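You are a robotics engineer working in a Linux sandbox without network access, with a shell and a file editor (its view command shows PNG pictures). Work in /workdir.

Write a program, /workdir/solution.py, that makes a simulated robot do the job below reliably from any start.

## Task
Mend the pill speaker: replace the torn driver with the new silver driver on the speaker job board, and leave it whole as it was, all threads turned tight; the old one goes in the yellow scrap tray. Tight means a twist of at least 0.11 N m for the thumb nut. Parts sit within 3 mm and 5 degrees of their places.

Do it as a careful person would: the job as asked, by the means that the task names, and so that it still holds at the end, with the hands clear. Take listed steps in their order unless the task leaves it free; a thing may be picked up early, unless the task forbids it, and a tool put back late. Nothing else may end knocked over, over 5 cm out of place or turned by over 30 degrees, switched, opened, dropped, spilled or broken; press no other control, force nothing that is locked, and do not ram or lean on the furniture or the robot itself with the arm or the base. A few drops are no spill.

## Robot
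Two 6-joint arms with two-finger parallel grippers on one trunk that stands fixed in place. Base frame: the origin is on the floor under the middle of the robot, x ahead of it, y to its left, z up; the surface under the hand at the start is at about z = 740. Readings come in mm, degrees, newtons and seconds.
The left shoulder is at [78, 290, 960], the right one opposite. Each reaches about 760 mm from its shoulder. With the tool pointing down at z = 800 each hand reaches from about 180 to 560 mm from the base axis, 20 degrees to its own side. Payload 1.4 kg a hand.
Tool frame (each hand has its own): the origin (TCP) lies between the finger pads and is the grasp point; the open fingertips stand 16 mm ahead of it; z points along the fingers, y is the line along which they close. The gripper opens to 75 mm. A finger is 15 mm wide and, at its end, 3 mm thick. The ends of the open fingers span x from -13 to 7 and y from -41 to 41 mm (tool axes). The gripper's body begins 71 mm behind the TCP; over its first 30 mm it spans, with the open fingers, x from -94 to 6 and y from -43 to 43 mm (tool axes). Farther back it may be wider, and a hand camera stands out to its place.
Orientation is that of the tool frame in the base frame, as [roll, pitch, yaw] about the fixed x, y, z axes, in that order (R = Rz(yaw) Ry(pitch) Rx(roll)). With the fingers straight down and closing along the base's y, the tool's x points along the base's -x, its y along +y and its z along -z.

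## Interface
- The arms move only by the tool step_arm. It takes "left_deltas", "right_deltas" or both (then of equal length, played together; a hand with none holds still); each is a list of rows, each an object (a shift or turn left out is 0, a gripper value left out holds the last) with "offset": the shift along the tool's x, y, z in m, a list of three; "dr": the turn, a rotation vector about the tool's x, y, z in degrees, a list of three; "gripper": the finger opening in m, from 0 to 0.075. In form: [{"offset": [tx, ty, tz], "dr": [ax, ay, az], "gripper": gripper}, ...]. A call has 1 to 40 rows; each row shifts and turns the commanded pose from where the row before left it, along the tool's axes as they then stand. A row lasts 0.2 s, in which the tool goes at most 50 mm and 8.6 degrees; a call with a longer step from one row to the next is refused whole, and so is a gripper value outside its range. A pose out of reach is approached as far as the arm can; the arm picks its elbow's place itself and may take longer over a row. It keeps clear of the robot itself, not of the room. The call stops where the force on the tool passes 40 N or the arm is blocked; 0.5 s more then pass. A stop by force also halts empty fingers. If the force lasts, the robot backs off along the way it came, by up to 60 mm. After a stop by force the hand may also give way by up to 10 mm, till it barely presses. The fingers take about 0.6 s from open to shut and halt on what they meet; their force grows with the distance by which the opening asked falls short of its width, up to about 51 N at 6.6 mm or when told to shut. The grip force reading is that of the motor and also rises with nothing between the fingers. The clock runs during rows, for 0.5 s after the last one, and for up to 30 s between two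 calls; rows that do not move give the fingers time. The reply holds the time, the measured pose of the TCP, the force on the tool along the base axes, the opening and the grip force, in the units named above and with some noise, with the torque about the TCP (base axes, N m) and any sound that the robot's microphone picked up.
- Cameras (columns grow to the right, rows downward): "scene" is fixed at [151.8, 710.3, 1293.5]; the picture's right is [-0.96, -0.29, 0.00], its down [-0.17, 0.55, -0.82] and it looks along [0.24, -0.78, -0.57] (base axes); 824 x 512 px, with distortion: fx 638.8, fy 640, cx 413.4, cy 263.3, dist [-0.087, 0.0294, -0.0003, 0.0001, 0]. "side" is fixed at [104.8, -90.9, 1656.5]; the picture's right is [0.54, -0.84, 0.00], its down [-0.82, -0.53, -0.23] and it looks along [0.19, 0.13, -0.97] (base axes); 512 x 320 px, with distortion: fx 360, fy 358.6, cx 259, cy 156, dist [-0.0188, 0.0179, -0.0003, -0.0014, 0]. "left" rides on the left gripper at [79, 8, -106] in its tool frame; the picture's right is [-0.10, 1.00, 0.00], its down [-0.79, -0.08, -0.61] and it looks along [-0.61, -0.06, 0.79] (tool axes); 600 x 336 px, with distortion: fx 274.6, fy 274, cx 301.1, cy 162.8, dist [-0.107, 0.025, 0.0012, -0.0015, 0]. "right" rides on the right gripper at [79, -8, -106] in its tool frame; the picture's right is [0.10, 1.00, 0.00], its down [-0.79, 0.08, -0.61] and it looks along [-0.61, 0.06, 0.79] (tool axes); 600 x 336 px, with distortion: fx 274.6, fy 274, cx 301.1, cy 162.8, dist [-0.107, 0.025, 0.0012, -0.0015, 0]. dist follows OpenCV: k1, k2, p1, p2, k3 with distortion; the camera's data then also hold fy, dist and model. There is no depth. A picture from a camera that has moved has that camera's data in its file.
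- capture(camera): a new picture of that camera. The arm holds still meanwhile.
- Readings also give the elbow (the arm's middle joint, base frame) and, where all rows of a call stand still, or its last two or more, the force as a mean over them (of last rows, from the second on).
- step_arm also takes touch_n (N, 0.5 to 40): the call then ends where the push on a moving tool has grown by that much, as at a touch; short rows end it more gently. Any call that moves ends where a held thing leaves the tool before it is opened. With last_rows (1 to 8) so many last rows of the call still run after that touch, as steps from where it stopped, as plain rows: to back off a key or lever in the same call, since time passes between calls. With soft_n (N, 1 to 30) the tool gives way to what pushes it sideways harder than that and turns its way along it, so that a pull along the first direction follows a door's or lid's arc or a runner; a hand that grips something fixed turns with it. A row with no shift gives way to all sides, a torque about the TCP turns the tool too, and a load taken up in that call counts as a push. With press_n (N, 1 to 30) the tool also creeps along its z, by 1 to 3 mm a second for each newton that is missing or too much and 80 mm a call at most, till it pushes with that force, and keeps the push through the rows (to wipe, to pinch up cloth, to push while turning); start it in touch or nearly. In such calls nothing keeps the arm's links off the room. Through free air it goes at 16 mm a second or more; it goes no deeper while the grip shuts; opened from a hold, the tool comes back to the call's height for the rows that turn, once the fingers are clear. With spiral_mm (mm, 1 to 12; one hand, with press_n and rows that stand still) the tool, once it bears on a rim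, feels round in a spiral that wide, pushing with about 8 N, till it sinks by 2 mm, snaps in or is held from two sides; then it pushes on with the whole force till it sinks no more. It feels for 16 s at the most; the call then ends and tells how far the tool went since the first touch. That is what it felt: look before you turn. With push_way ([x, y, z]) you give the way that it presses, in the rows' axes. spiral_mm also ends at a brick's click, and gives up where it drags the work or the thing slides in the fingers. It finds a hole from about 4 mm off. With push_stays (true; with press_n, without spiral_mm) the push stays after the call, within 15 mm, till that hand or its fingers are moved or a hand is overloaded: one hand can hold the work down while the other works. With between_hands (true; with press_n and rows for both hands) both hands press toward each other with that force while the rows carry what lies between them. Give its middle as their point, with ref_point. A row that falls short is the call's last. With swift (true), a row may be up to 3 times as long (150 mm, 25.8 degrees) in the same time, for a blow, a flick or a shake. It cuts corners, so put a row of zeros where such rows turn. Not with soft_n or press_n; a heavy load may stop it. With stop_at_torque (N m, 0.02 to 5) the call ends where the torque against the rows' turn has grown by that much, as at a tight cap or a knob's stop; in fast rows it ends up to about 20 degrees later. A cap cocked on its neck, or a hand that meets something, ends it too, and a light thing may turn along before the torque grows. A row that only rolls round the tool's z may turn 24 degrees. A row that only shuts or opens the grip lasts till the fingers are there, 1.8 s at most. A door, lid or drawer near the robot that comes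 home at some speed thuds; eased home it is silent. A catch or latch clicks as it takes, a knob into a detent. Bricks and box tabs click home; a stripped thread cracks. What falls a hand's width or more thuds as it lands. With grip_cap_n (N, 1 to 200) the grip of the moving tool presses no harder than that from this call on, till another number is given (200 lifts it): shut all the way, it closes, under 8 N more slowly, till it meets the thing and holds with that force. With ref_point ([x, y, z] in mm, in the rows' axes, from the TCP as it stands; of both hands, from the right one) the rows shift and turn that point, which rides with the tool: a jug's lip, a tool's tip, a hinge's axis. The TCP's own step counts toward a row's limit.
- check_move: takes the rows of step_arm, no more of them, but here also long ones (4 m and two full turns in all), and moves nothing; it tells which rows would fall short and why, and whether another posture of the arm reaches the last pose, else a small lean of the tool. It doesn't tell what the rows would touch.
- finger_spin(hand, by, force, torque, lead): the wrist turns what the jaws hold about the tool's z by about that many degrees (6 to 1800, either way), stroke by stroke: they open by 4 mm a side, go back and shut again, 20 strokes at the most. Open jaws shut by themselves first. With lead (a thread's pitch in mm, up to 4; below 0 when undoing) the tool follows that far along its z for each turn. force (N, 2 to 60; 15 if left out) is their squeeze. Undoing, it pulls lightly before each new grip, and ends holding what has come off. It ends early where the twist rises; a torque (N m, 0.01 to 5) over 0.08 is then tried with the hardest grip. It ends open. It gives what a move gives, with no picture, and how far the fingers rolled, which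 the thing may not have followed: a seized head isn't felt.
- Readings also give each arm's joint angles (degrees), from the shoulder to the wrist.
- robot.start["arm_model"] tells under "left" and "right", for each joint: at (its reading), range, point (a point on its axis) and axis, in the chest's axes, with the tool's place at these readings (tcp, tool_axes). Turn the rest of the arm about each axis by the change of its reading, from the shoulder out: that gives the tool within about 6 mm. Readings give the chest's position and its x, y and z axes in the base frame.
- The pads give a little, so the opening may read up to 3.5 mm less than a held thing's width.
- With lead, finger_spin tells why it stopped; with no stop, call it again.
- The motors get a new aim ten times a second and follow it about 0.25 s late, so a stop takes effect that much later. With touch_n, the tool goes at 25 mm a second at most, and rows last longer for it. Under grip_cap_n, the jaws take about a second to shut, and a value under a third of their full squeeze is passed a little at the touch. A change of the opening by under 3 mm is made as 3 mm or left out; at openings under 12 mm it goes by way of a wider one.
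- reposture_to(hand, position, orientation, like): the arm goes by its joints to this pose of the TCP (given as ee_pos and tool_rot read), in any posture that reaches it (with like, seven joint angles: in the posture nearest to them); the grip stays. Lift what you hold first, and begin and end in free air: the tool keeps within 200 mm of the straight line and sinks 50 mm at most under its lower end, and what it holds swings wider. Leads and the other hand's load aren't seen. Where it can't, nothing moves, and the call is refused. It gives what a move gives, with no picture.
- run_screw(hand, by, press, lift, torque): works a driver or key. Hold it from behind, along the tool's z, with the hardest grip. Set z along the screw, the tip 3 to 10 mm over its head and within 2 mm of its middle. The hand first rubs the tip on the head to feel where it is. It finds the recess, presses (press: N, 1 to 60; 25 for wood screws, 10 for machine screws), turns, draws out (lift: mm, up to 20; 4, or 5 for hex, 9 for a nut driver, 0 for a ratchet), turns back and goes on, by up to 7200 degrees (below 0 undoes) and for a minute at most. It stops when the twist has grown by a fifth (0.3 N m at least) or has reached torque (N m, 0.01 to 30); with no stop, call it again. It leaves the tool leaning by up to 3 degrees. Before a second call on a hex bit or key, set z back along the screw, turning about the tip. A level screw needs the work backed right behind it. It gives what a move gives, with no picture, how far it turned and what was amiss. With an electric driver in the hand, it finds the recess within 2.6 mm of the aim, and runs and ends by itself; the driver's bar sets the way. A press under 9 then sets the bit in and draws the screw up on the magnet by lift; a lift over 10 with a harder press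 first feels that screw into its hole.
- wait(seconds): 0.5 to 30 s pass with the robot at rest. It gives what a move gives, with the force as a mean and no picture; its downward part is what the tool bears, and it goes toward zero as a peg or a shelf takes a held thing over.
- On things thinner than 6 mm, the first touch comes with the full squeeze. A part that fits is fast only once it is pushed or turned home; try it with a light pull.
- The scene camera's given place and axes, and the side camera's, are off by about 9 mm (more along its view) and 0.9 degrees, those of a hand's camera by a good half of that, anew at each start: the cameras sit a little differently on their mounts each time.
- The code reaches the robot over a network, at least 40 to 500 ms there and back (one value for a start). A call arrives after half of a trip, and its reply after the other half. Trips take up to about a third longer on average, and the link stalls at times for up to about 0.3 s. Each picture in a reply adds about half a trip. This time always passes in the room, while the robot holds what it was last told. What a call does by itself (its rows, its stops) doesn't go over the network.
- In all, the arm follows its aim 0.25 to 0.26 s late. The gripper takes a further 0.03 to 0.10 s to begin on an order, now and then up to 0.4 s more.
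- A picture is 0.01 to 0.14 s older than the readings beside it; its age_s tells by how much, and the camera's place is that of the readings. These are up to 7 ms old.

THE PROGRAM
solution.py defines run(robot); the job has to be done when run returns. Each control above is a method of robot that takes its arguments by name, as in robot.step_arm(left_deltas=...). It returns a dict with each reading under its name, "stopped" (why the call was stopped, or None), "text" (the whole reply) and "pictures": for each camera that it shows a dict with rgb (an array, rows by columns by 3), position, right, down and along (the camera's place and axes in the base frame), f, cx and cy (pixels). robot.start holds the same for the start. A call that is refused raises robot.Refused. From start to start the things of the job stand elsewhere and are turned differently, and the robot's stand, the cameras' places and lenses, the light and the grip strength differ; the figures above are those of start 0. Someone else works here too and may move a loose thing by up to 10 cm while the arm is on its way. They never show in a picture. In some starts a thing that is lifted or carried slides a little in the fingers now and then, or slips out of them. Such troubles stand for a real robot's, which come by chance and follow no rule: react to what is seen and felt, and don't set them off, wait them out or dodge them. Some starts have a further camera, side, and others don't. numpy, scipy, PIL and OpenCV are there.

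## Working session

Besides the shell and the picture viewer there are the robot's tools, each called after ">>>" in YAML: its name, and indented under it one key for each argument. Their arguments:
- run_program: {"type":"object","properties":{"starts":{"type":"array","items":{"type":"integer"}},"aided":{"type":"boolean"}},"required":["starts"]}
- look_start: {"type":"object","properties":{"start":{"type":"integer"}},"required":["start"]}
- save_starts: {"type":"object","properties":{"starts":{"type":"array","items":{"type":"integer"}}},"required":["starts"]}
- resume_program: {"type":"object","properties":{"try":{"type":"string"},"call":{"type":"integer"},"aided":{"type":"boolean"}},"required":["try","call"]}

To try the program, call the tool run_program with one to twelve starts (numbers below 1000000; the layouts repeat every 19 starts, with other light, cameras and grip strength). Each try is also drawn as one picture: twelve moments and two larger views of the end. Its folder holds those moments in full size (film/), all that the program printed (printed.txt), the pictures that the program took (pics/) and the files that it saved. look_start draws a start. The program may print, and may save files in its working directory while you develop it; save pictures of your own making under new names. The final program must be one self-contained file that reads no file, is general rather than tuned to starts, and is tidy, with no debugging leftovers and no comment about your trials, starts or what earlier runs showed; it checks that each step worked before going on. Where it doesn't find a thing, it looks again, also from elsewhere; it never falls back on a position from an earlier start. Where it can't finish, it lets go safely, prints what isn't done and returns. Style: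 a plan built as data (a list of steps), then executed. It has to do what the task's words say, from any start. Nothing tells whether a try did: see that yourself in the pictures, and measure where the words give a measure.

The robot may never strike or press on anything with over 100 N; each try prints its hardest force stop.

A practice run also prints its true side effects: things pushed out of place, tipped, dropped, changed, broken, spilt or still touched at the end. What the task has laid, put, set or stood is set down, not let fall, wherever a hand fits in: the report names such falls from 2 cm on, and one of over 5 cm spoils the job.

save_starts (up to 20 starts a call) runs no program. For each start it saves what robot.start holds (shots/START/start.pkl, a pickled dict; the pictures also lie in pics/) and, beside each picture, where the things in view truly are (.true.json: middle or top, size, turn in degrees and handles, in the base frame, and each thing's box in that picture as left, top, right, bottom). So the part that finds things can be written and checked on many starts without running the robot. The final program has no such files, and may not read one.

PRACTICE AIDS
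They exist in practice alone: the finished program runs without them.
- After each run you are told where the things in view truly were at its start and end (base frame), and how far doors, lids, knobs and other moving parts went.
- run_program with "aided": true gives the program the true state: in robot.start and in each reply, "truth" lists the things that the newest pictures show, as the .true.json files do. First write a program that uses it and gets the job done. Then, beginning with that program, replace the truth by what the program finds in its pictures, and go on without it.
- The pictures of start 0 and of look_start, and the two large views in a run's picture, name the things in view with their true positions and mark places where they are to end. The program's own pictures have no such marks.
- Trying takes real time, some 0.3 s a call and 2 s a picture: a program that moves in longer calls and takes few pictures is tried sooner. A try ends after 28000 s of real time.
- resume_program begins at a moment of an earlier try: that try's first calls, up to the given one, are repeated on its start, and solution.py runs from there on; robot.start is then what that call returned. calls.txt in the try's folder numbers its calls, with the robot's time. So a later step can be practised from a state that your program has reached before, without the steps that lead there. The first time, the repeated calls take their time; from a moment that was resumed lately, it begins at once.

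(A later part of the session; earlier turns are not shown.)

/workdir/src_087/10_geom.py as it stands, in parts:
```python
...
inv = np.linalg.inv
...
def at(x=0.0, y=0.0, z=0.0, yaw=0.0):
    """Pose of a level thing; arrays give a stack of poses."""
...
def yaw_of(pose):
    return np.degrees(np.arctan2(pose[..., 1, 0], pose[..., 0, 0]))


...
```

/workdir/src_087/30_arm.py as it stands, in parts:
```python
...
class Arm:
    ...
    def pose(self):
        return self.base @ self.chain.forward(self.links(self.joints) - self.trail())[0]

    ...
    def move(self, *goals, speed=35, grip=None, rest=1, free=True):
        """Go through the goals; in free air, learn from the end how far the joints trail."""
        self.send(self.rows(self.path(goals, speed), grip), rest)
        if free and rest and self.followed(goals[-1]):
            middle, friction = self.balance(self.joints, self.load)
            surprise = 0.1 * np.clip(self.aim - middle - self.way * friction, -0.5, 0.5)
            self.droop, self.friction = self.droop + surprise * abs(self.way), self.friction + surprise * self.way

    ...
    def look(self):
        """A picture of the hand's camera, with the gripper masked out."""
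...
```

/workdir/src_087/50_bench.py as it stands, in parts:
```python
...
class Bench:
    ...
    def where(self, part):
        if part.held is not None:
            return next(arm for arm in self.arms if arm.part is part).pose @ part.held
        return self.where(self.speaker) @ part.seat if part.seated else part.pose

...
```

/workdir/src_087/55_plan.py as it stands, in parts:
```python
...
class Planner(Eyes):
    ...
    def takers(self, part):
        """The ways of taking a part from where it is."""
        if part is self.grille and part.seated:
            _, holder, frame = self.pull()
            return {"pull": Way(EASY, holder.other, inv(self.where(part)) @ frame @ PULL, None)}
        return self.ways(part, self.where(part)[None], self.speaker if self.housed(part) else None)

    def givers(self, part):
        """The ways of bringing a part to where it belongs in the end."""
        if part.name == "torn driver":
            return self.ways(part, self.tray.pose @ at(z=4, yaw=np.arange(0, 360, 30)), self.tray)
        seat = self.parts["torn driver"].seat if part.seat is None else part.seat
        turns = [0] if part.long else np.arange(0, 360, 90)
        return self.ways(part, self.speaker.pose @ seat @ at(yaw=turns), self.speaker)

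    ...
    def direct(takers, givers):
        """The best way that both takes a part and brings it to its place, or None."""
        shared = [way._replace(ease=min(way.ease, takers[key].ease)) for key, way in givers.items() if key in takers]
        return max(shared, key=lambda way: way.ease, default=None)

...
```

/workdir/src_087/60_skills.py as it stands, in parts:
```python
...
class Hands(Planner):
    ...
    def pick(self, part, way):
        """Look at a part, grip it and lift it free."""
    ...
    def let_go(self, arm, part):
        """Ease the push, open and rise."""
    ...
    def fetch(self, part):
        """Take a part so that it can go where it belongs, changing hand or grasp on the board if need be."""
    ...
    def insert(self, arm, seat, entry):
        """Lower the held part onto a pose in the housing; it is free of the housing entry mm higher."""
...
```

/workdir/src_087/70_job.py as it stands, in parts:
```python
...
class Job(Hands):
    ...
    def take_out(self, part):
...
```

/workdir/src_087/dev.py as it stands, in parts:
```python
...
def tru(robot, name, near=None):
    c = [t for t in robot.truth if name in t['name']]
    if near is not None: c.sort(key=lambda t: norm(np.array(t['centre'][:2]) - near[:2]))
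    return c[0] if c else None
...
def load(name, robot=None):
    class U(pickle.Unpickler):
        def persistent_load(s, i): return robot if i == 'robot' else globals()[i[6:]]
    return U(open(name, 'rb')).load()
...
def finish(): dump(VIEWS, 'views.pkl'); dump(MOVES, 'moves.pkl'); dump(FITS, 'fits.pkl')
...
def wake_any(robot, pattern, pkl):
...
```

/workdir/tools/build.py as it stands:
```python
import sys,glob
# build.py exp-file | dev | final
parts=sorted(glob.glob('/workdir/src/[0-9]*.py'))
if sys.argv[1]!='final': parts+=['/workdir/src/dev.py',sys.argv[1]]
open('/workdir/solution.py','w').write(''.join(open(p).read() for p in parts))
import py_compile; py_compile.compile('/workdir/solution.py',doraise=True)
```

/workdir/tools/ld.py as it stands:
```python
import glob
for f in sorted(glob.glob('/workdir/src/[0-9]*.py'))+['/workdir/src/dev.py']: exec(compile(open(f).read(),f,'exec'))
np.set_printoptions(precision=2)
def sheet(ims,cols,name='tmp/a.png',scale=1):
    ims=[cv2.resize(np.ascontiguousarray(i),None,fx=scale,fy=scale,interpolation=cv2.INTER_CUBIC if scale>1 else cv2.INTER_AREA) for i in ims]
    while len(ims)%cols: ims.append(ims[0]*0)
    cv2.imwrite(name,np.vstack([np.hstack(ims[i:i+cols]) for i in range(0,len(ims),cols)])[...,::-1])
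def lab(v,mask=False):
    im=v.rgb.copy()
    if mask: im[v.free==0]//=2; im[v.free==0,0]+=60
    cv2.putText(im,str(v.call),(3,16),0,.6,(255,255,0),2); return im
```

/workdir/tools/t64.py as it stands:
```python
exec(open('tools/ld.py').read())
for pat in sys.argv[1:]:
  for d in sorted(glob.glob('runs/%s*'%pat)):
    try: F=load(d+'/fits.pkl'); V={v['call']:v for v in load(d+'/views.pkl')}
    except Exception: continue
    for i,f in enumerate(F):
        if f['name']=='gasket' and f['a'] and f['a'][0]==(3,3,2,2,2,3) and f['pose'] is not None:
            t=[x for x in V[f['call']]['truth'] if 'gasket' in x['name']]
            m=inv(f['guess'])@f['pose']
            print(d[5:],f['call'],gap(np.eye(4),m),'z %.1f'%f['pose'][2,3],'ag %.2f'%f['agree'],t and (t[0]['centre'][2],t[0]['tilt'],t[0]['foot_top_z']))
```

>>> run_program:
  starts: [74,75,76,77,78,79,80,81,82,83,84,85]
  aided: true

```text
start 74: the program ran to its end; ended at 1279 s after 655 calls; force stops 0; side effects: none; picture: runs/087_start74/film.png
truly, at the start (base frame, mm): pill speaker housing middle [469.0, -21.0, 776.0], turned -104.0 degrees; silver driver middle [468.0, 266.0, 762.0], turned -127.0 degrees; pill speaker grille middle [469.0, -21.0, 790.0], turned -104.0 degrees; yellow scrap tray top [469.0, -231.0, 753.0], turned 91.0 degrees; scrap tray middle [469.0, -231.0, 759.0], turned -89.0 degrees; solder reel middle [281.0, -390.0, 754.0], turned -85.0 degrees; parts rest middle [312.0, 3.0, 756.0], turned -89.0 degrees; speaker job board middle [407.0, 4.0, 744.0], turned -89.0 degrees; solder reel middle [281.0, -476.0, 754.0], turned -94.0 degrees; wooden caddy middle [521.0, -480.0, 762.0], turned -90.0 degrees; yellow knob middle [379.0, 760.0, 749.0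], turned -94.0 degrees; speaker leaflet middle [708.0, -44.0, 873.0], turned -86.0 degrees; flux tin middle [281.0, -560.0, 755.0], turned -90.0 degrees; blue knob middle [444.0, 790.0, 749.0], turned -94.0 degrees
truly, at the end (base frame, mm): pill speaker housing middle [464.0, -17.0, 776.0], turned -104.0 degrees; silver driver middle [477.0, 29.0, 775.0], turned -103.0 degrees; pill speaker grille middle [464.0, -17.0, 790.0], turned -104.0 degrees; torn driver middle [468.0, -226.0, 766.0], turned -90.0 degrees; yellow scrap tray top [470.0, -231.0, 753.0], turned 91.0 degrees; solder reel middle [281.0, -390.0, 754.0], turned -85.0 degrees; solder reel middle [281.0, -476.0, 754.0], turned -94.0 degrees; scrap tray middle [470.0, -231.0, 759.0], turned -89.0 degrees; flux tin middle [281.0, -560.0, 755.0], turned -90.0 degrees; wooden caddy middle [521.0, -480.0, 762.0], turned -90.0 degrees; parts rest middle [312.0, 3.0, 756.0], turned -89.0 degrees; speaker job board middle [407.0, 4.0, 744.0], turned -89.0 degrees
DONE call 655 t 1278.8

start 75: the program ran to its end; ended at 1267 s after 609 calls; force stops 0; side effects: none; picture: runs/087_start75/film.png
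truly, at the start (base frame, mm): pill speaker housing middle [422.0, 134.0, 776.0], turned -74.0 degrees; silver driver middle [435.0, 400.0, 762.0], turned 168.0 degrees; pill speaker grille middle [422.0, 134.0, 790.0], turned -74.0 degrees; yellow scrap tray top [378.0, -88.0, 753.0], turned 90.0 degrees; speaker job board middle [318.0, 147.0, 744.0], turned -90.0 degrees; parts rest middle [223.0, 147.0, 756.0], turned -90.0 degrees; scrap tray middle [378.0, -88.0, 759.0], turned -90.0 degrees; solder reel middle [181.0, -240.0, 754.0], turned -85.0 degrees; solder reel middle [181.0, -326.0, 754.0], turned -94.0 degrees; speaker leaflet middle [623.0, 139.0, 873.0], turned -90.0 degrees; wooden caddy middle [421.0, -330.0, 762.0], turned -90.0 degrees; blue cloth middle [597.0, 484.0, 762.0], its own corners [[616.0, 422.0, 741.0], [535.0, 392.0, 758.0], [568.0, 547.0, 741.0], [738.0, 439.0, 760.0]], 19% lying open
truly, at the end (base frame, mm): pill speaker housing middle [422.0, 138.0, 776.0], turned -74.0 degrees; silver driver middle [408.0, 184.0, 775.0], turned 17.0 degrees; pill speaker grille middle [422.0, 138.0, 790.0], turned -74.0 degrees; torn driver middle [376.0, -86.0, 766.0], turned -149.0 degrees; yellow scrap tray top [379.0, -88.0, 753.0], turned 90.0 degrees; solder reel middle [181.0, -326.0, 754.0], turned -94.0 degrees; solder reel middle [181.0, -240.0, 754.0], turned -85.0 degrees; flux tin middle [181.0, -410.0, 755.0], turned -90.0 degrees; wooden caddy middle [421.0, -330.0, 762.0], turned -90.0 degrees; parts rest middle [224.0, 147.0, 756.0], turned -90.0 degrees; speaker job board middle [319.0, 147.0, 744.0], turned -90.0 degrees; scrap tray middle [379.0, -88.0, 759.0], turned -90.0 degrees; speaker leaflet middle [623.0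, 139.0, 873.0], turned -90.0 degrees; blue cloth middle [597.0, 484.0, 762.0], its own corners [[616.0, 422.0, 741.0], [535.0, 392.0, 758.0], [568.0, 547.0, 741.0], [738.0, 439.0, 760.0]], 19% lying open
DONE call 609 t 1267.4

start 76: the program ran to its end; ended at 1464 s after 778 calls; force stops 0; side effects: none; picture: runs/087_start76/film.png
truly, at the start (base frame, mm): pill speaker housing middle [405.0, 91.0, 776.0], turned -109.0 degrees; silver driver middle [323.0, 259.0, 762.0], turned -83.0 degrees; pill speaker grille middle [405.0, 91.0, 790.0], turned -109.0 degrees; yellow scrap tray top [291.0, -118.0, 753.0], turned 148.0 degrees; scrap tray middle [291.0, -118.0, 759.0], turned -32.0 degrees; parts rest middle [220.0, 44.0, 756.0], turned -89.0 degrees; speaker job board middle [315.0, 46.0, 744.0], turned -89.0 degrees; solder reel middle [181.0, -340.0, 754.0], turned -85.0 degrees; speaker leaflet middle [612.0, 62.0, 873.0], turned -90.0 degrees
truly, at the end (base frame, mm): pill speaker housing middle [397.0, 95.0, 776.0], turned -110.0 degrees; silver driver middle [414.0, 140.0, 774.0], turned -110.0 degrees; pill speaker grille middle [397.0, 95.0, 790.0], turned -110.0 degrees; torn driver middle [294.0, -113.0, 766.0], turned -152.0 degrees; yellow scrap tray top [292.0, -118.0, 753.0], turned 148.0 degrees; solder reel middle [181.0, -340.0, 754.0], turned -85.0 degrees; wooden caddy middle [421.0, -430.0, 762.0], turned -90.0 degrees; scrap tray middle [292.0, -118.0, 759.0], turned -32.0 degrees; parts rest middle [220.0, 44.0, 756.0], turned -89.0 degrees; speaker job board middle [315.0, 46.0, 744.0], turned -89.0 degrees; blue cloth middle [597.0, 384.0, 762.0], its own corners [[616.0, 322.0, 741.0],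 [536.0, 292.0, 758.0], [568.0, 447.0, 741.0], [738.0, 339.0, 760.0]], 19% lying open; speaker leaflet middle [612.0, 62.0, 873.0], turned -90.0 degrees
    trouble: the arms stopped in row 6 (right hand): the arm was blocked
    trouble: the left arm stopped in row 11 (left hand): the held thing left the tool
    trouble: the left arm stopped in row 11 (left hand): the held thing left the tool
DONE call 778 t 1463.8

start 77: the program ran to its end; ended at 1295 s after 637 calls; force stops 0; side effects: none; picture: runs/087_start77/film.png
truly, at the start (base frame, mm): pill speaker housing middle [526.0, 89.0, 776.0], turned -63.0 degrees; silver driver middle [494.0, 327.0, 762.0], turned -148.0 degrees; pill speaker grille middle [526.0, 89.0, 790.0], turned -63.0 degrees; yellow scrap tray top [521.0, -138.0, 753.0], turned 90.0 degrees; parts rest middle [368.0, 98.0, 756.0], turned -90.0 degrees; solder reel middle [331.0, -290.0, 754.0], turned -85.0 degrees; scrap tray middle [521.0, -138.0, 759.0], turned -90.0 degrees; speaker job board middle [463.0, 97.0, 744.0], turned -90.0 degrees; solder reel middle [331.0, -376.0, 754.0], turned -94.0 degrees
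truly, at the end (base frame, mm): pill speaker housing middle [523.0, 86.0, 776.0], turned -63.0 degrees; silver driver middle [502.0, 129.0, 775.0], turned 117.0 degrees; pill speaker grille middle [523.0, 86.0, 790.0], turned -63.0 degrees; torn driver middle [523.0, -137.0, 766.0], turned -91.0 degrees; yellow scrap tray top [522.0, -138.0, 753.0], turned 90.0 degrees; solder reel middle [331.0, -290.0, 754.0], turned -85.0 degrees; solder reel middle [331.0, -376.0, 754.0], turned -94.0 degrees; flux tin middle [331.0, -460.0, 755.0], turned -90.0 degrees; parts rest middle [368.0, 98.0, 756.0], turned -90.0 degrees; speaker job board middle [463.0, 97.0, 744.0], turned -90.0 degrees; scrap tray middle [522.0, -138.0, 759.0], turned -90.0 degrees; wooden caddy middle [571.0, -380.0, 762.0], turned -90.0 degrees
DONE call 637 t 1294.7

start 78: the program ran to its end; ended at 962 s after 522 calls; force stops 0; side effects: none; picture: runs/087_start78/film.png
truly, at the start (base frame, mm): pill speaker housing middle [447.0, 82.0, 776.0], turned -104.0 degrees; silver driver middle [300.0, 217.0, 762.0], turned -39.0 degrees; pill speaker grille middle [447.0, 82.0, 790.0], turned -104.0 degrees; yellow scrap tray top [454.0, -115.0, 753.0], turned -135.0 degrees; scrap tray middle [454.0, -115.0, 759.0], turned 45.0 degrees; parts rest middle [264.0, 46.0, 756.0], turned -92.0 degrees; speaker job board middle [359.0, 43.0, 744.0], turned -92.0 degrees; solder reel middle [231.0, -340.0, 754.0], turned -85.0 degrees; solder reel middle [231.0, -426.0, 754.0], turned -94.0 degrees; speaker leaflet middle [677.0, 7.0, 873.0], turned -92.0 degrees; wooden caddy middle [471.0, -430.0, 762.0], turned -90.0 degrees
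truly, at the end (base frame, mm): pill speaker housing middle [399.0, 118.0, 776.0], turned -92.0 degrees; silver driver middle [300.0, 217.0, 762.0], turned -39.0 degrees; silver driver middle [398.0, 70.0, 775.0], turned -92.0 degrees; driver gasket middle [399.0, 118.0, 787.0], turned -92.0 degrees; clamp plate middle [399.0, 118.0, 796.0], turned -92.0 degrees; thumb nut middle [383.0, 163.0, 798.0], turned 42.0 degrees; thumb nut middle [396.0, 25.0, 799.0], turned -92.0 degrees; pill speaker grille middle [392.0, 323.0, 768.0], turned -1.0 degrees; torn driver middle [401.0, 166.0, 775.0], turned -92.0 degrees; yellow scrap tray top [454.0, -115.0, 753.0], turned -135.0 degrees; speaker job board middle [359.0, 43.0, 744.0], turned -92.0 degrees; parts rest middle [264.0, 46.0, 756.0], turned -92.0 degrees; solder reel middle [231.0, -340.0, 754.0], turned -85.0 degrees; solder reel middle [231.0, -426.0, 754.0], turned -94.0 degrees; flux tin middle [231.0, -510.0, 755.0], turned -90.0 degrees; scrap tray middle [454.0, -115.0, 759.0], turned 45.0 degrees
    trouble: the left arm stopped in row 10 (left hand): the held thing left the tool
    trouble: the first nut isn't where it was
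    trouble: the first nut isn't where it was
    trouble: the first nut isn't where it was
    trouble: the first nut isn't where it was
    trouble: the first nut isn't where it was
FAILED at 5 unscrew the first thumb nut call 522

start 79: the program ran to its end; ended at 1488 s after 740 calls; force stops 0; side effects: none; picture: runs/087_start79/film.png
truly, at the start (base frame, mm): pill speaker housing middle [501.0, 98.0, 776.0], turned -69.0 degrees; silver driver middle [461.0, 424.0, 762.0], turned -14.0 degrees; pill speaker grille middle [501.0, 98.0, 790.0], turned -69.0 degrees; yellow scrap tray top [509.0, -86.0, 753.0], turned 89.0 degrees; parts rest middle [358.0, 151.0, 756.0], turned -91.0 degrees; solder reel middle [331.0, -240.0, 754.0], turned -85.0 degrees; speaker job board middle [453.0, 150.0, 744.0], turned -91.0 degrees; scrap tray middle [509.0, -86.0, 759.0], turned -91.0 degrees; solder reel middle [331.0, -326.0, 754.0], turned -94.0 degrees; flux tin middle [331.0, -410.0, 755.0], turned -90.0 degrees; wooden caddy middle [571.0, -330.0, 762.0], turned -90.0 degrees; speaker leaflet middle [766.0, 167.0, 873.0], turned -94.0 degrees
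truly, at the end (base frame, mm): pill speaker housing middle [499.0, 103.0, 776.0], turned -69.0 degrees; silver driver middle [481.0, 147.0, 775.0], turned 109.0 degrees; pill speaker grille middle [499.0, 103.0, 790.0], turned -69.0 degrees; torn driver middle [510.0, -94.0, 766.0], turned 119.0 degrees; yellow scrap tray top [509.0, -86.0, 753.0], turned 89.0 degrees; solder reel middle [331.0, -326.0, 754.0], turned -94.0 degrees; solder reel middle [331.0, -240.0, 754.0], turned -85.0 degrees; flux tin middle [331.0, -410.0, 755.0], turned -90.0 degrees; parts rest middle [358.0, 152.0, 756.0], turned -91.0 degrees; speaker job board middle [453.0, 150.0, 744.0], turned -91.0 degrees; wooden caddy middle [571.0, -330.0, 762.0], turned -90.0 degrees; scrap tray middle [509.0, -86.0, 759.0], turned -91.0 degrees
    trouble: the left arm stopped in row 9 (left hand): the held thing left the tool
    trouble: the left arm stopped in row 13 (left hand): the held thing left the tool
    trouble: the left arm stopped in row 12 (left hand): the held thing left the tool
DONE call 740 t 1488.3

start 80: the program ran to its end; ended at 2084 s after 976 calls; force stops 0; side effects: pill grille is still touched; picture: runs/087_start80/film.png
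truly, at the start (base frame, mm): pill speaker housing middle [508.0, 34.0, 776.0], turned -96.0 degrees; silver driver middle [382.0, 114.0, 762.0], turned 41.0 degrees; pill speaker grille middle [508.0, 34.0, 790.0], turned -96.0 degrees; yellow scrap tray top [411.0, -195.0, 753.0], turned -60.0 degrees; parts rest middle [310.0, -5.0, 756.0], turned -91.0 degrees; scrap tray middle [411.0, -195.0, 759.0], turned 120.0 degrees; speaker job board middle [405.0, -7.0, 744.0], turned -91.0 degrees; solder reel middle [281.0, -390.0, 754.0], turned -85.0 degrees; solder reel middle [281.0, -476.0, 754.0], turned -94.0 degrees
truly, at the end (base frame, mm): pill speaker housing middle [286.0, 161.0, 776.0], turned -105.0 degrees; silver driver middle [298.0, 207.0, 775.0], turned -105.0 degrees; silver driver middle [272.0, 115.0, 774.0], turned -107.0 degrees; driver gasket middle [287.0, 162.0, 789.0], turned -105.0 degrees; clamp plate middle [287.0, 161.0, 798.0], turned -105.0 degrees; thumb nut middle [310.0, 251.0, 803.0], turned -129.0 degrees; thumb nut middle [262.0, 71.0, 799.0], turned -105.0 degrees; pill speaker grille middle [189.0, 185.0, 873.0], turned -105.0 degrees; torn driver middle [411.0, -192.0, 766.0], turned -60.0 degrees; yellow scrap tray top [411.0, -195.0, 753.0], turned -60.0 degrees; solder reel middle [281.0, -390.0, 754.0], turned -85.0 degrees; solder reel middle [281.0, -476.0, 754.0], turned -94.0 degrees; parts rest middle [310.0, -5.0, 756.0], turned -91.0 degrees; scrap tray middle [411.0, -195.0, 759.0], turned 120.0 degrees; flux tin middle [281.0, -560.0, 755.0], turned -90.0 degrees; speaker job board middle [405.0, -6.0, 744.0], turned -91.0 degrees
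    trouble: the left arm stopped in row 15 (left hand): the held thing left the tool
    trouble: the left arm stopped in row 11 (left hand): the held thing left the tool
    trouble: the left arm stopped in row 8 (left hand): the held thing left the tool
    trouble: the left arm is held back
    trouble: the left arm is held back
    trouble: the left arm is held back
    trouble: the left arm is held back
    trouble: the left arm is held back
    trouble: the left arm is held back
FAILED at 17 press the grille on call 976

start 81: the program ran to its end; ended at 1586 s after 700 calls; force stops 0; side effects: none; picture: runs/087_start81/film.png
truly, at the start (base frame, mm): pill speaker housing middle [450.0, 127.0, 776.0], turned -66.0 degrees; silver driver middle [466.0, 359.0, 762.0], turned 80.0 degrees; pill speaker grille middle [450.0, 127.0, 790.0], turned -66.0 degrees; yellow scrap tray top [420.0, -82.0, 753.0], turned 91.0 degrees; parts rest middle [261.0, 150.0, 756.0], turned -89.0 degrees; speaker job board middle [356.0, 151.0, 744.0], turned -89.0 degrees; scrap tray middle [420.0, -82.0, 759.0], turned -89.0 degrees; solder reel middle [231.0, -240.0, 754.0], turned -85.0 degrees; solder reel middle [231.0, -326.0, 754.0], turned -94.0 degrees; flux tin middle [231.0, -410.0, 755.0], turned -90.0 degrees; wooden caddy middle [471.0, -330.0, 762.0], turned -90.0 degrees
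truly, at the end (base frame, mm): pill speaker housing middle [447.0, 126.0, 776.0], turned -65.0 degrees; silver driver middle [427.0, 170.0, 775.0], turned 25.0 degrees; pill speaker grille middle [447.0, 127.0, 790.0], turned -65.0 degrees; torn driver middle [414.0, -87.0, 766.0], turned -149.0 degrees; yellow scrap tray top [420.0, -82.0, 753.0], turned 91.0 degrees; solder reel middle [231.0, -326.0, 754.0], turned -94.0 degrees; flux tin middle [231.0, -410.0, 755.0], turned -90.0 degrees; solder reel middle [231.0, -240.0, 754.0], turned -85.0 degrees; parts rest middle [261.0, 150.0, 756.0], turned -89.0 degrees; speaker job board middle [356.0, 152.0, 744.0], turned -89.0 degrees; wooden caddy middle [471.0, -330.0, 762.0], turned -90.0 degrees; scrap tray middle [420.0, -82.0, 759.0], turned -89.0 degrees
DONE call 700 t 1585.5

start 82: the program ran to its end; ended at 1637 s after 736 calls; force stops 0; side effects: none; picture: runs/087_start82/film.png
truly, at the start (base frame, mm): pill speaker housing middle [521.0, 153.0, 776.0], turned -102.0 degrees; silver driver middle [417.0, 238.0, 762.0], turned -165.0 degrees; pill speaker grille middle [521.0, 153.0, 790.0], turned -102.0 degrees; yellow scrap tray top [521.0, -95.0, 753.0], turned 90.0 degrees; parts rest middle [366.0, 140.0, 756.0], turned -90.0 degrees; solder reel middle [331.0, -240.0, 754.0], turned -85.0 degrees; speaker job board middle [461.0, 140.0, 744.0], turned -90.0 degrees; scrap tray middle [521.0, -95.0, 759.0], turned -90.0 degrees; solder reel middle [331.0, -326.0, 754.0], turned -94.0 degrees; flux tin middle [331.0, -410.0, 755.0], turned -90.0 degrees
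truly, at the end (base frame, mm): pill speaker housing middle [477.0, 169.0, 776.0], turned -107.0 degrees; silver driver middle [491.0, 215.0, 775.0], turned 163.0 degrees; silver driver middle [464.0, 123.0, 775.0], turned -105.0 degrees; driver gasket middle [477.0, 169.0, 790.0], turned -107.0 degrees; clamp plate middle [477.0, 168.0, 799.0], turned -107.0 degrees; thumb nut middle [514.0, 283.0, 759.0], turned -23.0 degrees; thumb nut middle [451.0, 80.0, 799.0], turned -72.0 degrees; pill speaker grille middle [383.0, -29.0, 768.0], turned -61.0 degrees; torn driver middle [520.0, -99.0, 766.0], turned 120.0 degrees; yellow scrap tray top [521.0, -95.0, 753.0], turned 90.0 degrees; speaker job board middle [461.0, 140.0, 744.0], turned -90.0 degrees; parts rest middle [366.0, 140.0, 756.0], turned -90.0 degrees; solder reel middle [331.0, -326.0, 754.0], turned -94.0 degrees; solder reel middle [331.0, -240.0, 754.0], turned -85.0 degrees; flux tin middle [331.0, -410.0, 755.0], turned -90.0 degrees; speaker leaflet middle [776.0, 130.0, 873.0], turned -91.0 degrees
    trouble: the first nut isn't on its stud
    trouble: the speaker isn't where it was
    trouble: the speaker isn't where it was
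    trouble: the first nut isn't on its stud
    trouble: the speaker isn't where it was
    trouble: the speaker isn't where it was
FAILED at 15 screw the first thumb nut tight call 736

start 83: the program ran to its end; ended at 1214 s after 591 calls; force stops 0; side effects: none; picture: runs/087_start83/film.png
truly, at the start (base frame, mm): pill speaker housing middle [375.0, 89.0, 776.0], turned -95.0 degrees; silver driver middle [279.0, 300.0, 762.0], turned -154.0 degrees; pill speaker grille middle [375.0, 89.0, 790.0], turned -95.0 degrees; yellow scrap tray top [298.0, -128.0, 753.0], turned 173.0 degrees; scrap tray middle [298.0, -128.0, 759.0], turned -7.0 degrees; parts rest middle [217.0, 50.0, 756.0], turned -90.0 degrees; speaker job board middle [312.0, 50.0, 744.0], turned -90.0 degrees; speaker leaflet middle [611.0, 50.0, 873.0], turned -85.0 degrees; blue cloth middle [597.0, 384.0, 762.0], its own corners [[616.0, 322.0, 741.0], [536.0, 291.0, 758.0], [568.0, 447.0, 741.0], [738.0, 339.0, 760.0]], 19% lying open
truly, at the end (base frame, mm): pill speaker housing middle [374.0, 88.0, 776.0], turned -95.0 degrees; silver driver middle [379.0, 136.0, 775.0], turned 175.0 degrees; pill speaker grille middle [374.0, 88.0, 790.0], turned -94.0 degrees; torn driver middle [301.0, -129.0, 766.0], turned 23.0 degrees; yellow scrap tray top [298.0, -128.0, 753.0], turned 173.0 degrees; solder reel middle [181.0, -340.0, 754.0], turned -85.0 degrees; solder reel middle [181.0, -426.0, 754.0], turned -94.0 degrees; wooden caddy middle [421.0, -430.0, 762.0], turned -90.0 degrees; scrap tray middle [298.0, -128.0, 759.0], turned -7.0 degrees; flux tin middle [181.0, -510.0, 755.0], turned -90.0 degrees; parts rest middle [217.0, 50.0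, 756.0], turned -90.0 degrees; speaker job board middle [312.0, 50.0, 744.0], turned -90.0 degrees; blue cloth middle [597.0, 384.0, 762.0], its own corners [[616.0, 322.0, 741.0], [536.0, 291.0, 758.0], [568.0, 447.0, 741.0], [738.0, 339.0, 760.0]], 19% lying open
DONE call 591 t 1213.9

start 84: the program ran to its end; ended at 2732 s after 1382 calls; force stops 0; side effects: none; picture: runs/087_start84/film.png
truly, at the start (base frame, mm): pill speaker housing middle [415.0, 34.0, 776.0], turned -79.0 degrees; silver driver middle [354.0, 247.0, 762.0], turned 63.0 degrees; pill speaker grille middle [415.0, 34.0, 790.0], turned -79.0 degrees; yellow scrap tray top [250.0, -116.0, 753.0], turned 54.0 degrees; scrap tray middle [250.0, -116.0, 759.0], turned -126.0 degrees; speaker job board middle [312.0, -7.0, 744.0], turned -89.0 degrees; parts rest middle [217.0, -8.0, 756.0], turned -89.0 degrees; solder reel middle [181.0, -390.0, 754.0], turned -85.0 degrees; speaker leaflet middle [613.0, -61.0, 873.0], turned -95.0 degrees; solder reel middle [181.0, -476.0, 754.0], turned -94.0 degrees; wooden caddy middle [421.0, -480.0, 762.0], turned -90.0 degrees; blue cloth middle [597.0, 334.0, 762.0], its own corners [[616.0, 272.0, 741.0], [536.0, 241.0, 758.0], [568.0, 397.0, 741.0], [738.0, 289.0, 760.0]], 19% lying open
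truly, at the end (base frame, mm): pill speaker housing middle [360.0, -23.0, 776.0], turned 120.0 degrees; silver driver middle [384.0, -64.0, 775.0], turned -60.0 degrees; pill speaker grille middle [360.0, -23.0, 792.0], turned 120.0 degrees; torn driver middle [159.0, -73.0, 766.0], turned -119.0 degrees; yellow scrap tray top [155.0, -76.0, 753.0], turned 91.0 degrees; speaker job board middle [312.0, -7.0, 744.0], turned -89.0 degrees; parts rest middle [210.0, 22.0, 756.0], turned -76.0 degrees; scrap tray middle [155.0, -76.0, 759.0], turned -89.0 degrees; speaker leaflet middle [613.0, -61.0, 873.0], turned -95.0 degrees; blue cloth middle [597.0, 334.0, 762.0], its own corners [[616.0, 272.0, 741.0], [536.0, 241.0, 758.0], [568.0, 397.0, 741.0], [738.0, 289.0, 760.0]], 19% lying open; solder reel middle [181.0, -390.0, 754.0], turned -85.0 degrees
    trouble: the first nut isn't where it was
    trouble: the right arm stopped in row 13 (right hand): the held thing left the tool
    trouble: the right arm stopped in row 12 (right hand): the held thing left the tool
    trouble: the right arm stopped in row 8 (right hand): the held thing left the tool
    trouble: the right arm stopped in row 13 (right hand): the held thing left the tool
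    trouble: the grille doesn't go home
    trouble: the grille doesn't go home
    trouble: the grille doesn't go home
    trouble: the grille doesn't go home
    trouble: the grille doesn't go home
    trouble: the grille doesn't go home
FAILED at 17 press the grille on call 1382

start 85: the program ran to its end; ended at 1399 s after 715 calls; force stops 0; side effects: none; picture: runs/087_start85/film.png
truly, at the start (base frame, mm): pill speaker housing middle [418.0, 62.0, 776.0], turned -98.0 degrees; silver driver middle [407.0, 256.0, 762.0], turned 23.0 degrees; pill speaker grille middle [418.0, 62.0, 790.0], turned -98.0 degrees; yellow scrap tray top [266.0, -34.0, 753.0], turned 62.0 degrees; scrap tray middle [266.0, -34.0, 759.0], turned -118.0 degrees; parts rest middle [213.0, 102.0, 756.0], turned -92.0 degrees; speaker job board middle [308.0, 98.0, 744.0], turned -92.0 degrees; speaker leaflet middle [629.0, 17.0, 873.0], turned -91.0 degrees; wooden caddy middle [421.0, -380.0, 762.0], turned -90.0 degrees
truly, at the end (base frame, mm): pill speaker housing middle [417.0, 56.0, 776.0], turned -98.0 degrees; silver driver middle [424.0, 104.0, 775.0], turned 84.0 degrees; pill speaker grille middle [417.0, 56.0, 790.0], turned -98.0 degrees; torn driver middle [229.0, -14.0, 766.0], turned 160.0 degrees; yellow scrap tray top [222.0, -12.0, 753.0], turned 103.0 degrees; solder reel middle [181.0, -290.0, 754.0], turned -85.0 degrees; solder reel middle [181.0, -376.0, 754.0], turned -94.0 degrees; flux tin middle [181.0, -460.0, 755.0], turned -90.0 degrees; wooden caddy middle [421.0, -380.0, 762.0], turned -90.0 degrees; parts rest middle [210.0, 107.0, 756.0], turned -88.0 degrees; speaker job board middle [308.0, 98.0, 744.0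], turned -92.0 degrees; scrap tray middle [222.0, -12.0, 759.0], turned -77.0 degrees; blue cloth middle [597.0, 434.0, 762.0], its own corners [[616.0, 372.0, 741.0], [536.0, 341.0, 758.0], [568.0, 497.0, 741.0], [738.0, 389.0, 760.0]], 19% lying open
    trouble: the first nut isn't on its stud
    trouble: the left arm stopped in row 14 (left hand): the held thing left the tool
DONE call 715 t 1398.9
```

```bash
cd /workdir; for n in 76 78 79 80 82 84 85; do echo "== $n"; awk '/^# /{step=$0} /TROUBLE/{print NR, step, $0}' runs/087_start$n/log.txt | sed 's/:[0-9][0-9]*//g; s/\/send\/send//; s/TROUBLE//; s/the [a-z]* arm stopped in row//' | cut -c1-190 | head -8; done; python tools/t64.py 087 | awk '{print $1,$2,$(NF-3),$(NF-2),$(NF-1),$NF}'
```

```text
== 76
68 # pull the grille off     the arms stopped in row 6 (right hand): the arm was blocked  @ take_out/pull_grille/draw_apart/push_both/push_both
293 # screw the first thumb nut tight      11 (left hand): the held thing left the tool  @ put_in/screw/stroke
311 # screw the first thumb nut tight      11 (left hand): the held thing left the tool  @ put_in/screw/stroke
== 78
98 # unscrew the first thumb nut      10 (left hand): the held thing left the tool  @ set_aside/put/travel/cross/move
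114 # unscrew the first thumb nut     the first nut isn't where it was  @ <module>/take_out/pick/see
132 # unscrew the first thumb nut     the first nut isn't where it was  @ <module>/take_out/pick/see
150 # unscrew the first thumb nut     the first nut isn't where it was  @ <module>/take_out/pick/see
168 # unscrew the first thumb nut     the first nut isn't where it was  @ <module>/take_out/pick/see
186 # unscrew the first thumb nut     the first nut isn't where it was  @ <module>/take_out/pick/see
== 79
264 # screw the first thumb nut tight      9 (left hand): the held thing left the tool  @ put_in/screw/stroke
280 # screw the first thumb nut tight      13 (left hand): the held thing left the tool  @ put_in/screw/stroke
296 # screw the first thumb nut tight      12 (left hand): the held thing left the tool  @ put_in/screw/stroke
== 80
263 # screw the first thumb nut tight      15 (left hand): the held thing left the tool  @ put_in/screw/stroke
279 # screw the first thumb nut tight      11 (left hand): the held thing left the tool  @ put_in/screw/stroke
297 # screw the first thumb nut tight      8 (left hand): the held thing left the tool  @ put_in/screw/stroke
345 # press the grille on     the left arm is held back  @ fit/insert/see_past/travel/cross/move/followed
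370 # press the grille on     the left arm is held back  @ fit/insert/see_past/travel/cross/move/followed
395 # press the grille on     the left arm is held back  @ fit/insert/see_past/travel/cross/move/followed
421 # press the grille on     the left arm is held back  @ fit/insert/see_past/travel/cross/move/followed
447 # press the grille on     the left arm is held back  @ fit/insert/see_past/travel/cross/move/followed
== 82
268 # screw the first thumb nut tight     the first nut isn't on its stud  @ put_in/screw/swing_back/see_nut
282 # screw the first thumb nut tight     the speaker isn't where it was  @ put_in/screw/over_nut/see
298 # screw the first thumb nut tight     the speaker isn't where it was  @ put_in/screw/over_nut/see
315 # screw the first thumb nut tight     the first nut isn't on its stud  @ put_in/screw/over_nut/see_nut
335 # screw the first thumb nut tight     the speaker isn't where it was  @ put_in/screw/over_nut/see
352 # screw the first thumb nut tight     the speaker isn't where it was  @ put_in/screw/over_nut/see
== 84
260 # screw the first thumb nut tight     the first nut isn't where it was  @ screw/start_nut/fetch/pick/see
287 # screw the first thumb nut tight      13 (right hand): the held thing left the tool  @ put_in/screw/stroke
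305 # screw the first thumb nut tight      12 (right hand): the held thing left the tool  @ put_in/screw/stroke
323 # screw the first thumb nut tight      8 (right hand): the held thing left the tool  @ put_in/screw/stroke
341 # screw the first thumb nut tight      13 (right hand): the held thing left the tool  @ put_in/screw/stroke
414 # press the grille on     the grille doesn't go home  @ _run_code/<module>/put_in/press_home
431 # press the grille on     the grille doesn't go home  @ _run_code/<module>/put_in/press_home
449 # press the grille on     the grille doesn't go home  @ _run_code/<module>/put_in/press_home
== 85
267 # screw the first thumb nut tight     the first nut isn't on its stud  @ put_in/screw/swing_back/see_nut
285 # screw the first thumb nut tight      14 (left hand): the held thing left the tool  @ put_in/screw/stroke
087_start74 408 (789.0, 3, [785.0, 794.0])
087_start75 375 (789.0, 3, [785.0, 792.0])
087_start76 449 (789.0, 1, [785.0, 793.0])
087_start77 406 (789.0, 3, [785.0, 792.0])
087_start79 383 (789.0, 2, [785.0, 793.0])
087_start80 388 (790.0, 0, [787.0, 792.0])
087_start81 372 (789.0, 3, [785.0, 792.0])
087_start82 395 (789.0, 3, [785.0, 792.0])
087_start83 358 (789.0, 1, [785.0, 794.0])
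087_start84 391 (790.0, 0, [787.0, 792.0])
087_start85 380 (789.0, 3, [785.0, 792.0])
```

```bash
cd /workdir && sed -n 1,16p src_075/60_skills.py; sed -n '/def wiggle/,/# -- the grille/p' src_075/60_skills.py; cat exp/e38.py; grep -n "RUB" src_081/60_skills.py
```

```text
# ---------------------------------------------------------------- handling

SWEEP = np.cumsum([0, 8, 16] + [22] * 8 + [16, 10, 5, 2.0])
SWEEP = SWEEP / SWEEP[-1]
HALF_STROKE, PITCH, THREAD = 108, 0.8, 5.0
TIGHT = 0.2     # N m


class Hands(Planner):
    """Taking, setting down and fitting parts."""

    def pick(self, part, way):
        """Look at a part, grip it and lift it free."""
        arm, housed, (across, opening) = way.arm, self.housed(part), way.jaws or (part.across, part.opening)
    def wiggle(arm, goal, radius):
        """Push the held part down lightly while it circles over a goal; returns whether it sank.

        The ends of a long part also swing to and fro."""
        angles = np.linspace(0, 4 * np.pi if arm.part.long else 2 * np.pi, 1 if not radius else 25 if arm.part.long else 13)
        swings = np.degrees(radius / STUD_X) * np.sin(1.5 * angles) * arm.part.long
        height = arm.pose[2, 3]
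        circle = at(radius * np.cos(angles), radius * np.sin(angles), height - goal[2, 3]) @ goal @ at(yaw=swings)
        arm.load[2] = arm.part.weight - 3
        arm.move(*circle, speed=3, free=False)
        return arm.pose[2, 3] < height - 1.5

    def aside(self, arm, hover, target):
        """A pose near one over a target from which the camera sees past the held part, and that is well in reach."""
        if abs(wrapped(heading_of(hover) - yaw_of(self.speaker.pose), 180)) < 45 and not arm.part.round:
            poses = hover @ at(-10, [62, -62], -10)
        else:
            pivot, ahead = pose_of(target, hover[:3, :3]), hover @ at(-16 - arm.part.size[1] / 2, 0, -10)
            poses = np.array([nudged(pivot, np.r_[0, 0, 0, -lean * hover[:3, 1]]) @ inv(pivot) @ ahead for lean in (0, 5, 10)])
        return poses[arm.solve(poses)[1].clip(None, 35).argmax()]

    def insert(self, arm, seat, entry):
        """Lower the held part onto a pose in the housing; it is free of the housing entry mm higher."""
        part, clear = arm.part, max(entry + 8, STUD_TOP + 12 - seat[2, 3])

        def goal():
            return self.speaker.pose @ seat @ inv(part.held)

        def height():
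            return arm.pose[2, 3] - goal()[2, 3]

        for slack in part.slack + np.array([0, 0, 1, 2]):
            self.travel(arm, self.aside(arm, raised(goal(), clear), (self.speaker.pose @ seat)[:3, 3]))
            view, shown = self.see_held(arm)
            if not shown or part.round and part.held[2, 3] > 19:
                raise Trouble(f"the {part.name} has moved in the fingers")
            self.see(view, self.speaker)
            arm.move(raised(goal(), clear + 5), speed=15)
            arm.approach(raised(goal(), entry + 4), 0.5, entry + 4)
            planned = goal()
            self.see_held(arm)
            if norm(gap(planned, goal())[:2]) > 2:
                arm.approach(raised(goal(), entry + 4), 0.5, entry + 4)
            arm.onward(height() + 3)
            while height() > slack and any(self.wiggle(arm, goal(), radius) for radius in (0, 1.2, 2.2, 3.2)):
                pass
            if height() < slack:
                return
            arm.load[2] = part.weight
            arm.move(raised(arm.pose, 15), speed=5, free=False)
        raise Trouble(f"the {part.name} doesn't go into its place")

    def fit(self, part):
        """Fetch a part, put it into its seat and see that it sits there."""
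        way = self.fetch(part)
        arm, seat = way.arm, part.seat @ at(yaw=90 * round(yaw_of(inv(self.speaker.pose @ part.seat) @ way.pose) / 90))
        self.insert(arm, seat, part.entry)
        goal = self.speaker.pose @ seat @ inv(part.held)
        flat = part.long and part is not self.grille
        if flat:    # its holes have to come over the drivers' rims
            for radius in (0, 0.8, 1.4, 2, 1.2):
                self.wiggle(arm, goal, radius)
        arm.load[2] = part.weight - 5
        arm.move(goal, speed=3, free=False)
        part.pose = self.where(part)
        if part is self.grille:
            arm.part, part.held, part.seated = None, None, True
            self.press(arm)
            return self.let_go(arm, part)
        self.let_go(arm, part)
        found = self.match(arm.look(), part, self.speaker.pose @ seat, (3, 3, 2, 2, 2, 3),
                           others=self.speaker.pose @ perches(seat) if flat else ())
        if found is not None:
            part.pose = found
        if found is None or not self.sits(part):
            raise Trouble(f"the {part.name} doesn't sit right")

    # -- the grille
def run(robot):
    b = wake_any(robot, '081*', 's12'); part = b.parts['gasket']; self = b
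    way = b.fetch(part)
    arm, seat = way.arm, part.seat @ at(yaw=90 * round(yaw_of(inv(self.speaker.pose @ part.seat) @ way.pose) / 90))
    entry = part.entry; clear = max(entry + 8, STUD_TOP + 12 - seat[2, 3])
    def goal(): return self.speaker.pose @ seat @ inv(part.held)
    def height(): return arm.pose[2, 3] - goal()[2, 3]
    for k in range(4):
        poses = self.asides(arm, raised(goal(), clear), (self.speaker.pose @ seat)[:3, 3])
        self.see_past(arm, poses)
        arm.move(raised(goal(), clear + 5), speed=15)
        arm.approach(raised(goal(), entry + 4), 0.5, entry + 4)
        self.see_held(arm)
        g, h = tru(b.robot, 'gasket'), tru(b.robot, 'housing'); T = None
        if g and h:
            H = at(*h['centre'], h['yaw'] + 180 * (abs(wrapped(h['yaw'] - yaw_of(b.speaker.pose))) > 90))
            m = inv(H) @ at(*g['centre'], g['yaw']); T = np.r_[m[:3, 3], wrapped(yaw_of(m), 180), g['tilt']]
        m = inv(b.speaker.pose) @ b.where(part)
        arm.onward(height() - entry + 3); h1 = height()
        self.wiggle(arm, goal()); h2 = MOVES[-2]['pose'][2, 3] - goal()[2, 3]; arm.load[2] = 0
        print(k, len(poses), 'est', np.r_[m[:2, 3], wrapped(yaw_of(m), 180)], 'T', T, 'h %.1f %.1f %.1f' % (h1, h2, height()), 'lean %.1f' % tilt_of(-arm.pose))
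        arm.move(raised(goal(), entry + 10), speed=5, free=False)
    finish()
```

```bash
cd /workdir; cat > exp/e41.py <<'E'
def run(robot):
    b = wake_any(robot, '087*', 's12'); part = b.parts['gasket']; self = b; new = b.parts['new driver']
    out = open('rub.txt', 'w')
    def state(tag):
        arm.look(); g, h = tru(b.robot, 'gasket'), tru(b.robot, 'housing')
        print(' ', tag, 'h %.1f' % height(), g['foot_top_z'], g['tilt'], 'hous', h['centre'][:2], h['yaw'], 'F', b.robot.last[arm.side + '_contact_force'], file=out, flush=True)
    try:
      for trial in range(3):
        way = b.fetch(part)
        arm, seat = way.arm, part.seat @ at(yaw=90 * round(yaw_of(inv(self.speaker.pose @ part.seat) @ way.pose) / 90))
        b.insert(arm, seat, part.entry)
        goal = self.speaker.pose @ seat @ inv(part.held)
        def height(): return arm.pose[2, 3] - goal[2, 3]
        print('trial', trial, file=out); state('in')
        a = np.linspace(0, 2 * np.pi, 17)
        for r, s in ((3.5, 1), (3.5, -1), (2, 1)):
            arm.load[2] = part.weight - 3
            arm.move(*goal @ part.held @ at(r * np.cos(a), s * r * np.sin(a), 0, 0) @ inv(part.held), goal, speed=4, free=False)
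            state('r%.1f' % r)
        part.pose = b.where(part); b.let_go(arm, part); state('free')
        if trial == 2: break
        part.seated = True; b.pending.append(part); b.take_out(part)
        new.seated = True
        w = b.direct(b.takers(new), b.givers(new)); b.pick(new, w)
        sd = new.seat @ at(yaw=90 * round(yaw_of(inv(self.speaker.pose @ new.seat) @ b.where(new)) / 90))
        b.insert(w.arm, sd, new.entry); w.arm.load[2] = -4.5
        w.arm.move(self.speaker.pose @ at(*[(2.5, 1), (-2.5, -2)][trial]) @ sd @ inv(new.held), speed=3, free=False)
        new.pose = b.where(new); b.let_go(w.arm, new); new.seated = True
    finally: finish()
E
python tools/build.py exp/e41.py; grep "==== s12" runs/087_start*/log.txt
```

```text
runs/087_start74/log.txt:==== s12 call 381 t 751 cpu 81
runs/087_start75/log.txt:==== s12 call 350 t 733 cpu 81
runs/087_start76/log.txt:==== s12 call 423 t 815 cpu 72
runs/087_start77/log.txt:==== s12 call 380 t 752 cpu 72
runs/087_start79/log.txt:==== s12 call 360 t 732 cpu 54
runs/087_start80/log.txt:==== s12 call 358 t 819 cpu 72
runs/087_start81/log.txt:==== s12 call 344 t 795 cpu 45
runs/087_start82/log.txt:==== s12 call 364 t 848 cpu 68
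runs/087_start83/log.txt:==== s12 call 330 t 695 cpu 54
runs/087_start84/log.txt:==== s12 call 363 t 775 cpu 60
runs/087_start85/log.txt:==== s12 call 350 t 684 cpu 39
```

>>> resume_program:
  try: "087_start80"
  call: 358
  aided: true

```text
start 80: the program ran to its end; ended at 1170 s after 164 calls; force stops 0; side effects: none; picture: runs/088_start80/film.png
truly, at the start (base frame, mm): pill speaker housing middle [508.0, 34.0, 776.0], turned -96.0 degrees; silver driver middle [382.0, 114.0, 762.0], turned 41.0 degrees; pill speaker grille middle [508.0, 34.0, 790.0], turned -96.0 degrees; yellow scrap tray top [411.0, -195.0, 753.0], turned -60.0 degrees; parts rest middle [310.0, -5.0, 756.0], turned -91.0 degrees; scrap tray middle [411.0, -195.0, 759.0], turned 120.0 degrees; speaker job board middle [405.0, -7.0, 744.0], turned -91.0 degrees; solder reel middle [281.0, -390.0, 754.0], turned -85.0 degrees; solder reel middle [281.0, -476.0, 754.0], turned -94.0 degrees
truly, at the end (base frame, mm): pill speaker housing middle [273.0, 167.0, 776.0], turned -88.0 degrees; silver driver middle [271.0, 215.0, 775.0], turned -88.0 degrees; silver driver middle [275.0, 119.0, 775.0], turned -88.0 degrees; driver gasket middle [273.0, 168.0, 787.0], turned -88.0 degrees; clamp plate middle [406.0, 217.0, 755.0], turned -61.0 degrees; thumb nut middle [442.0, 283.0, 754.0], turned 47.0 degrees; thumb nut middle [343.0, 203.0, 754.0], turned 69.0 degrees; pill speaker grille middle [527.0, 144.0, 768.0], turned -90.0 degrees; torn driver middle [411.0, -192.0, 766.0], turned -60.0 degrees; yellow scrap tray top [411.0, -195.0, 753.0], turned -60.0 degrees; parts rest middle [310.0, -5.0, 756.0], turned -91.0 degrees; solder reel middle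 [281.0, -390.0, 754.0], turned -85.0 degrees; speaker job board middle [405.0, -6.0, 744.0], turned -91.0 degrees; solder reel middle [281.0, -476.0, 754.0], turned -94.0 degrees; scrap tray middle [411.0, -195.0, 759.0], turned 120.0 degrees; flux tin middle [281.0, -560.0, 755.0], turned -90.0 degrees
woke 087_start80 358 0.4
```

>>> resume_program:
  try: "087_start84"
  call: 363
  aided: true

```text
start 84: the program ran to its end; ended at 1146 s after 177 calls; force stops 0; side effects: none; picture: runs/089_start84/film.png
truly, at the start (base frame, mm): pill speaker housing middle [415.0, 34.0, 776.0], turned -79.0 degrees; silver driver middle [354.0, 247.0, 762.0], turned 63.0 degrees; pill speaker grille middle [415.0, 34.0, 790.0], turned -79.0 degrees; yellow scrap tray top [250.0, -116.0, 753.0], turned 54.0 degrees; scrap tray middle [250.0, -116.0, 759.0], turned -126.0 degrees; speaker job board middle [312.0, -7.0, 744.0], turned -89.0 degrees; parts rest middle [217.0, -8.0, 756.0], turned -89.0 degrees; solder reel middle [181.0, -390.0, 754.0], turned -85.0 degrees; speaker leaflet middle [613.0, -61.0, 873.0], turned -95.0 degrees; solder reel middle [181.0, -476.0, 754.0], turned -94.0 degrees; wooden caddy middle [421.0, -480.0, 762.0], turned -90.0 degrees; blue cloth middle [597.0, 334.0, 762.0], its own corners [[616.0, 272.0, 741.0], [536.0, 241.0, 758.0], [568.0, 397.0, 741.0], [738.0, 289.0, 760.0]], 19% lying open
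truly, at the end (base frame, mm): pill speaker housing middle [369.0, -81.0, 776.0], turned -87.0 degrees; silver driver middle [367.0, -33.0, 775.0], turned 93.0 degrees; silver driver middle [373.0, -130.0, 775.0], turned -87.0 degrees; driver gasket middle [369.0, -82.0, 789.0], turned -87.0 degrees; clamp plate middle [447.0, -113.0, 755.0], turned -90.0 degrees; thumb nut middle [279.0, -217.0, 754.0], turned 177.0 degrees; thumb nut middle [416.0, -316.0, 754.0], turned 78.0 degrees; pill speaker grille middle [372.0, 114.0, 768.0], turned -45.0 degrees; torn driver middle [253.0, -114.0, 766.0], turned -156.0 degrees; yellow scrap tray top [251.0, -116.0, 753.0], turned 54.0 degrees; speaker job board middle [312.0, -7.0, 744.0], turned -89.0 degrees; scrap tray middle [251.0, -116.0, 759.0], turned -126.0 degrees; parts rest middle [217.0, -8.0, 756.0], turned -89.0 degrees; speaker leaflet middle [613.0, -61.0, 873.0], turned -95.0 degrees; solder reel middle [181.0, -390.0, 754.0], turned -85.0 degrees; blue cloth middle [597.0, 334.0, 762.0], its own corners [[616.0, 272.0, 741.0], [536.0, 241.0, 758.0], [568.0, 397.0, 741.0], [738.0, 289.0, 760.0]], 19% lying open
woke 087_start84 363 0.6
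```

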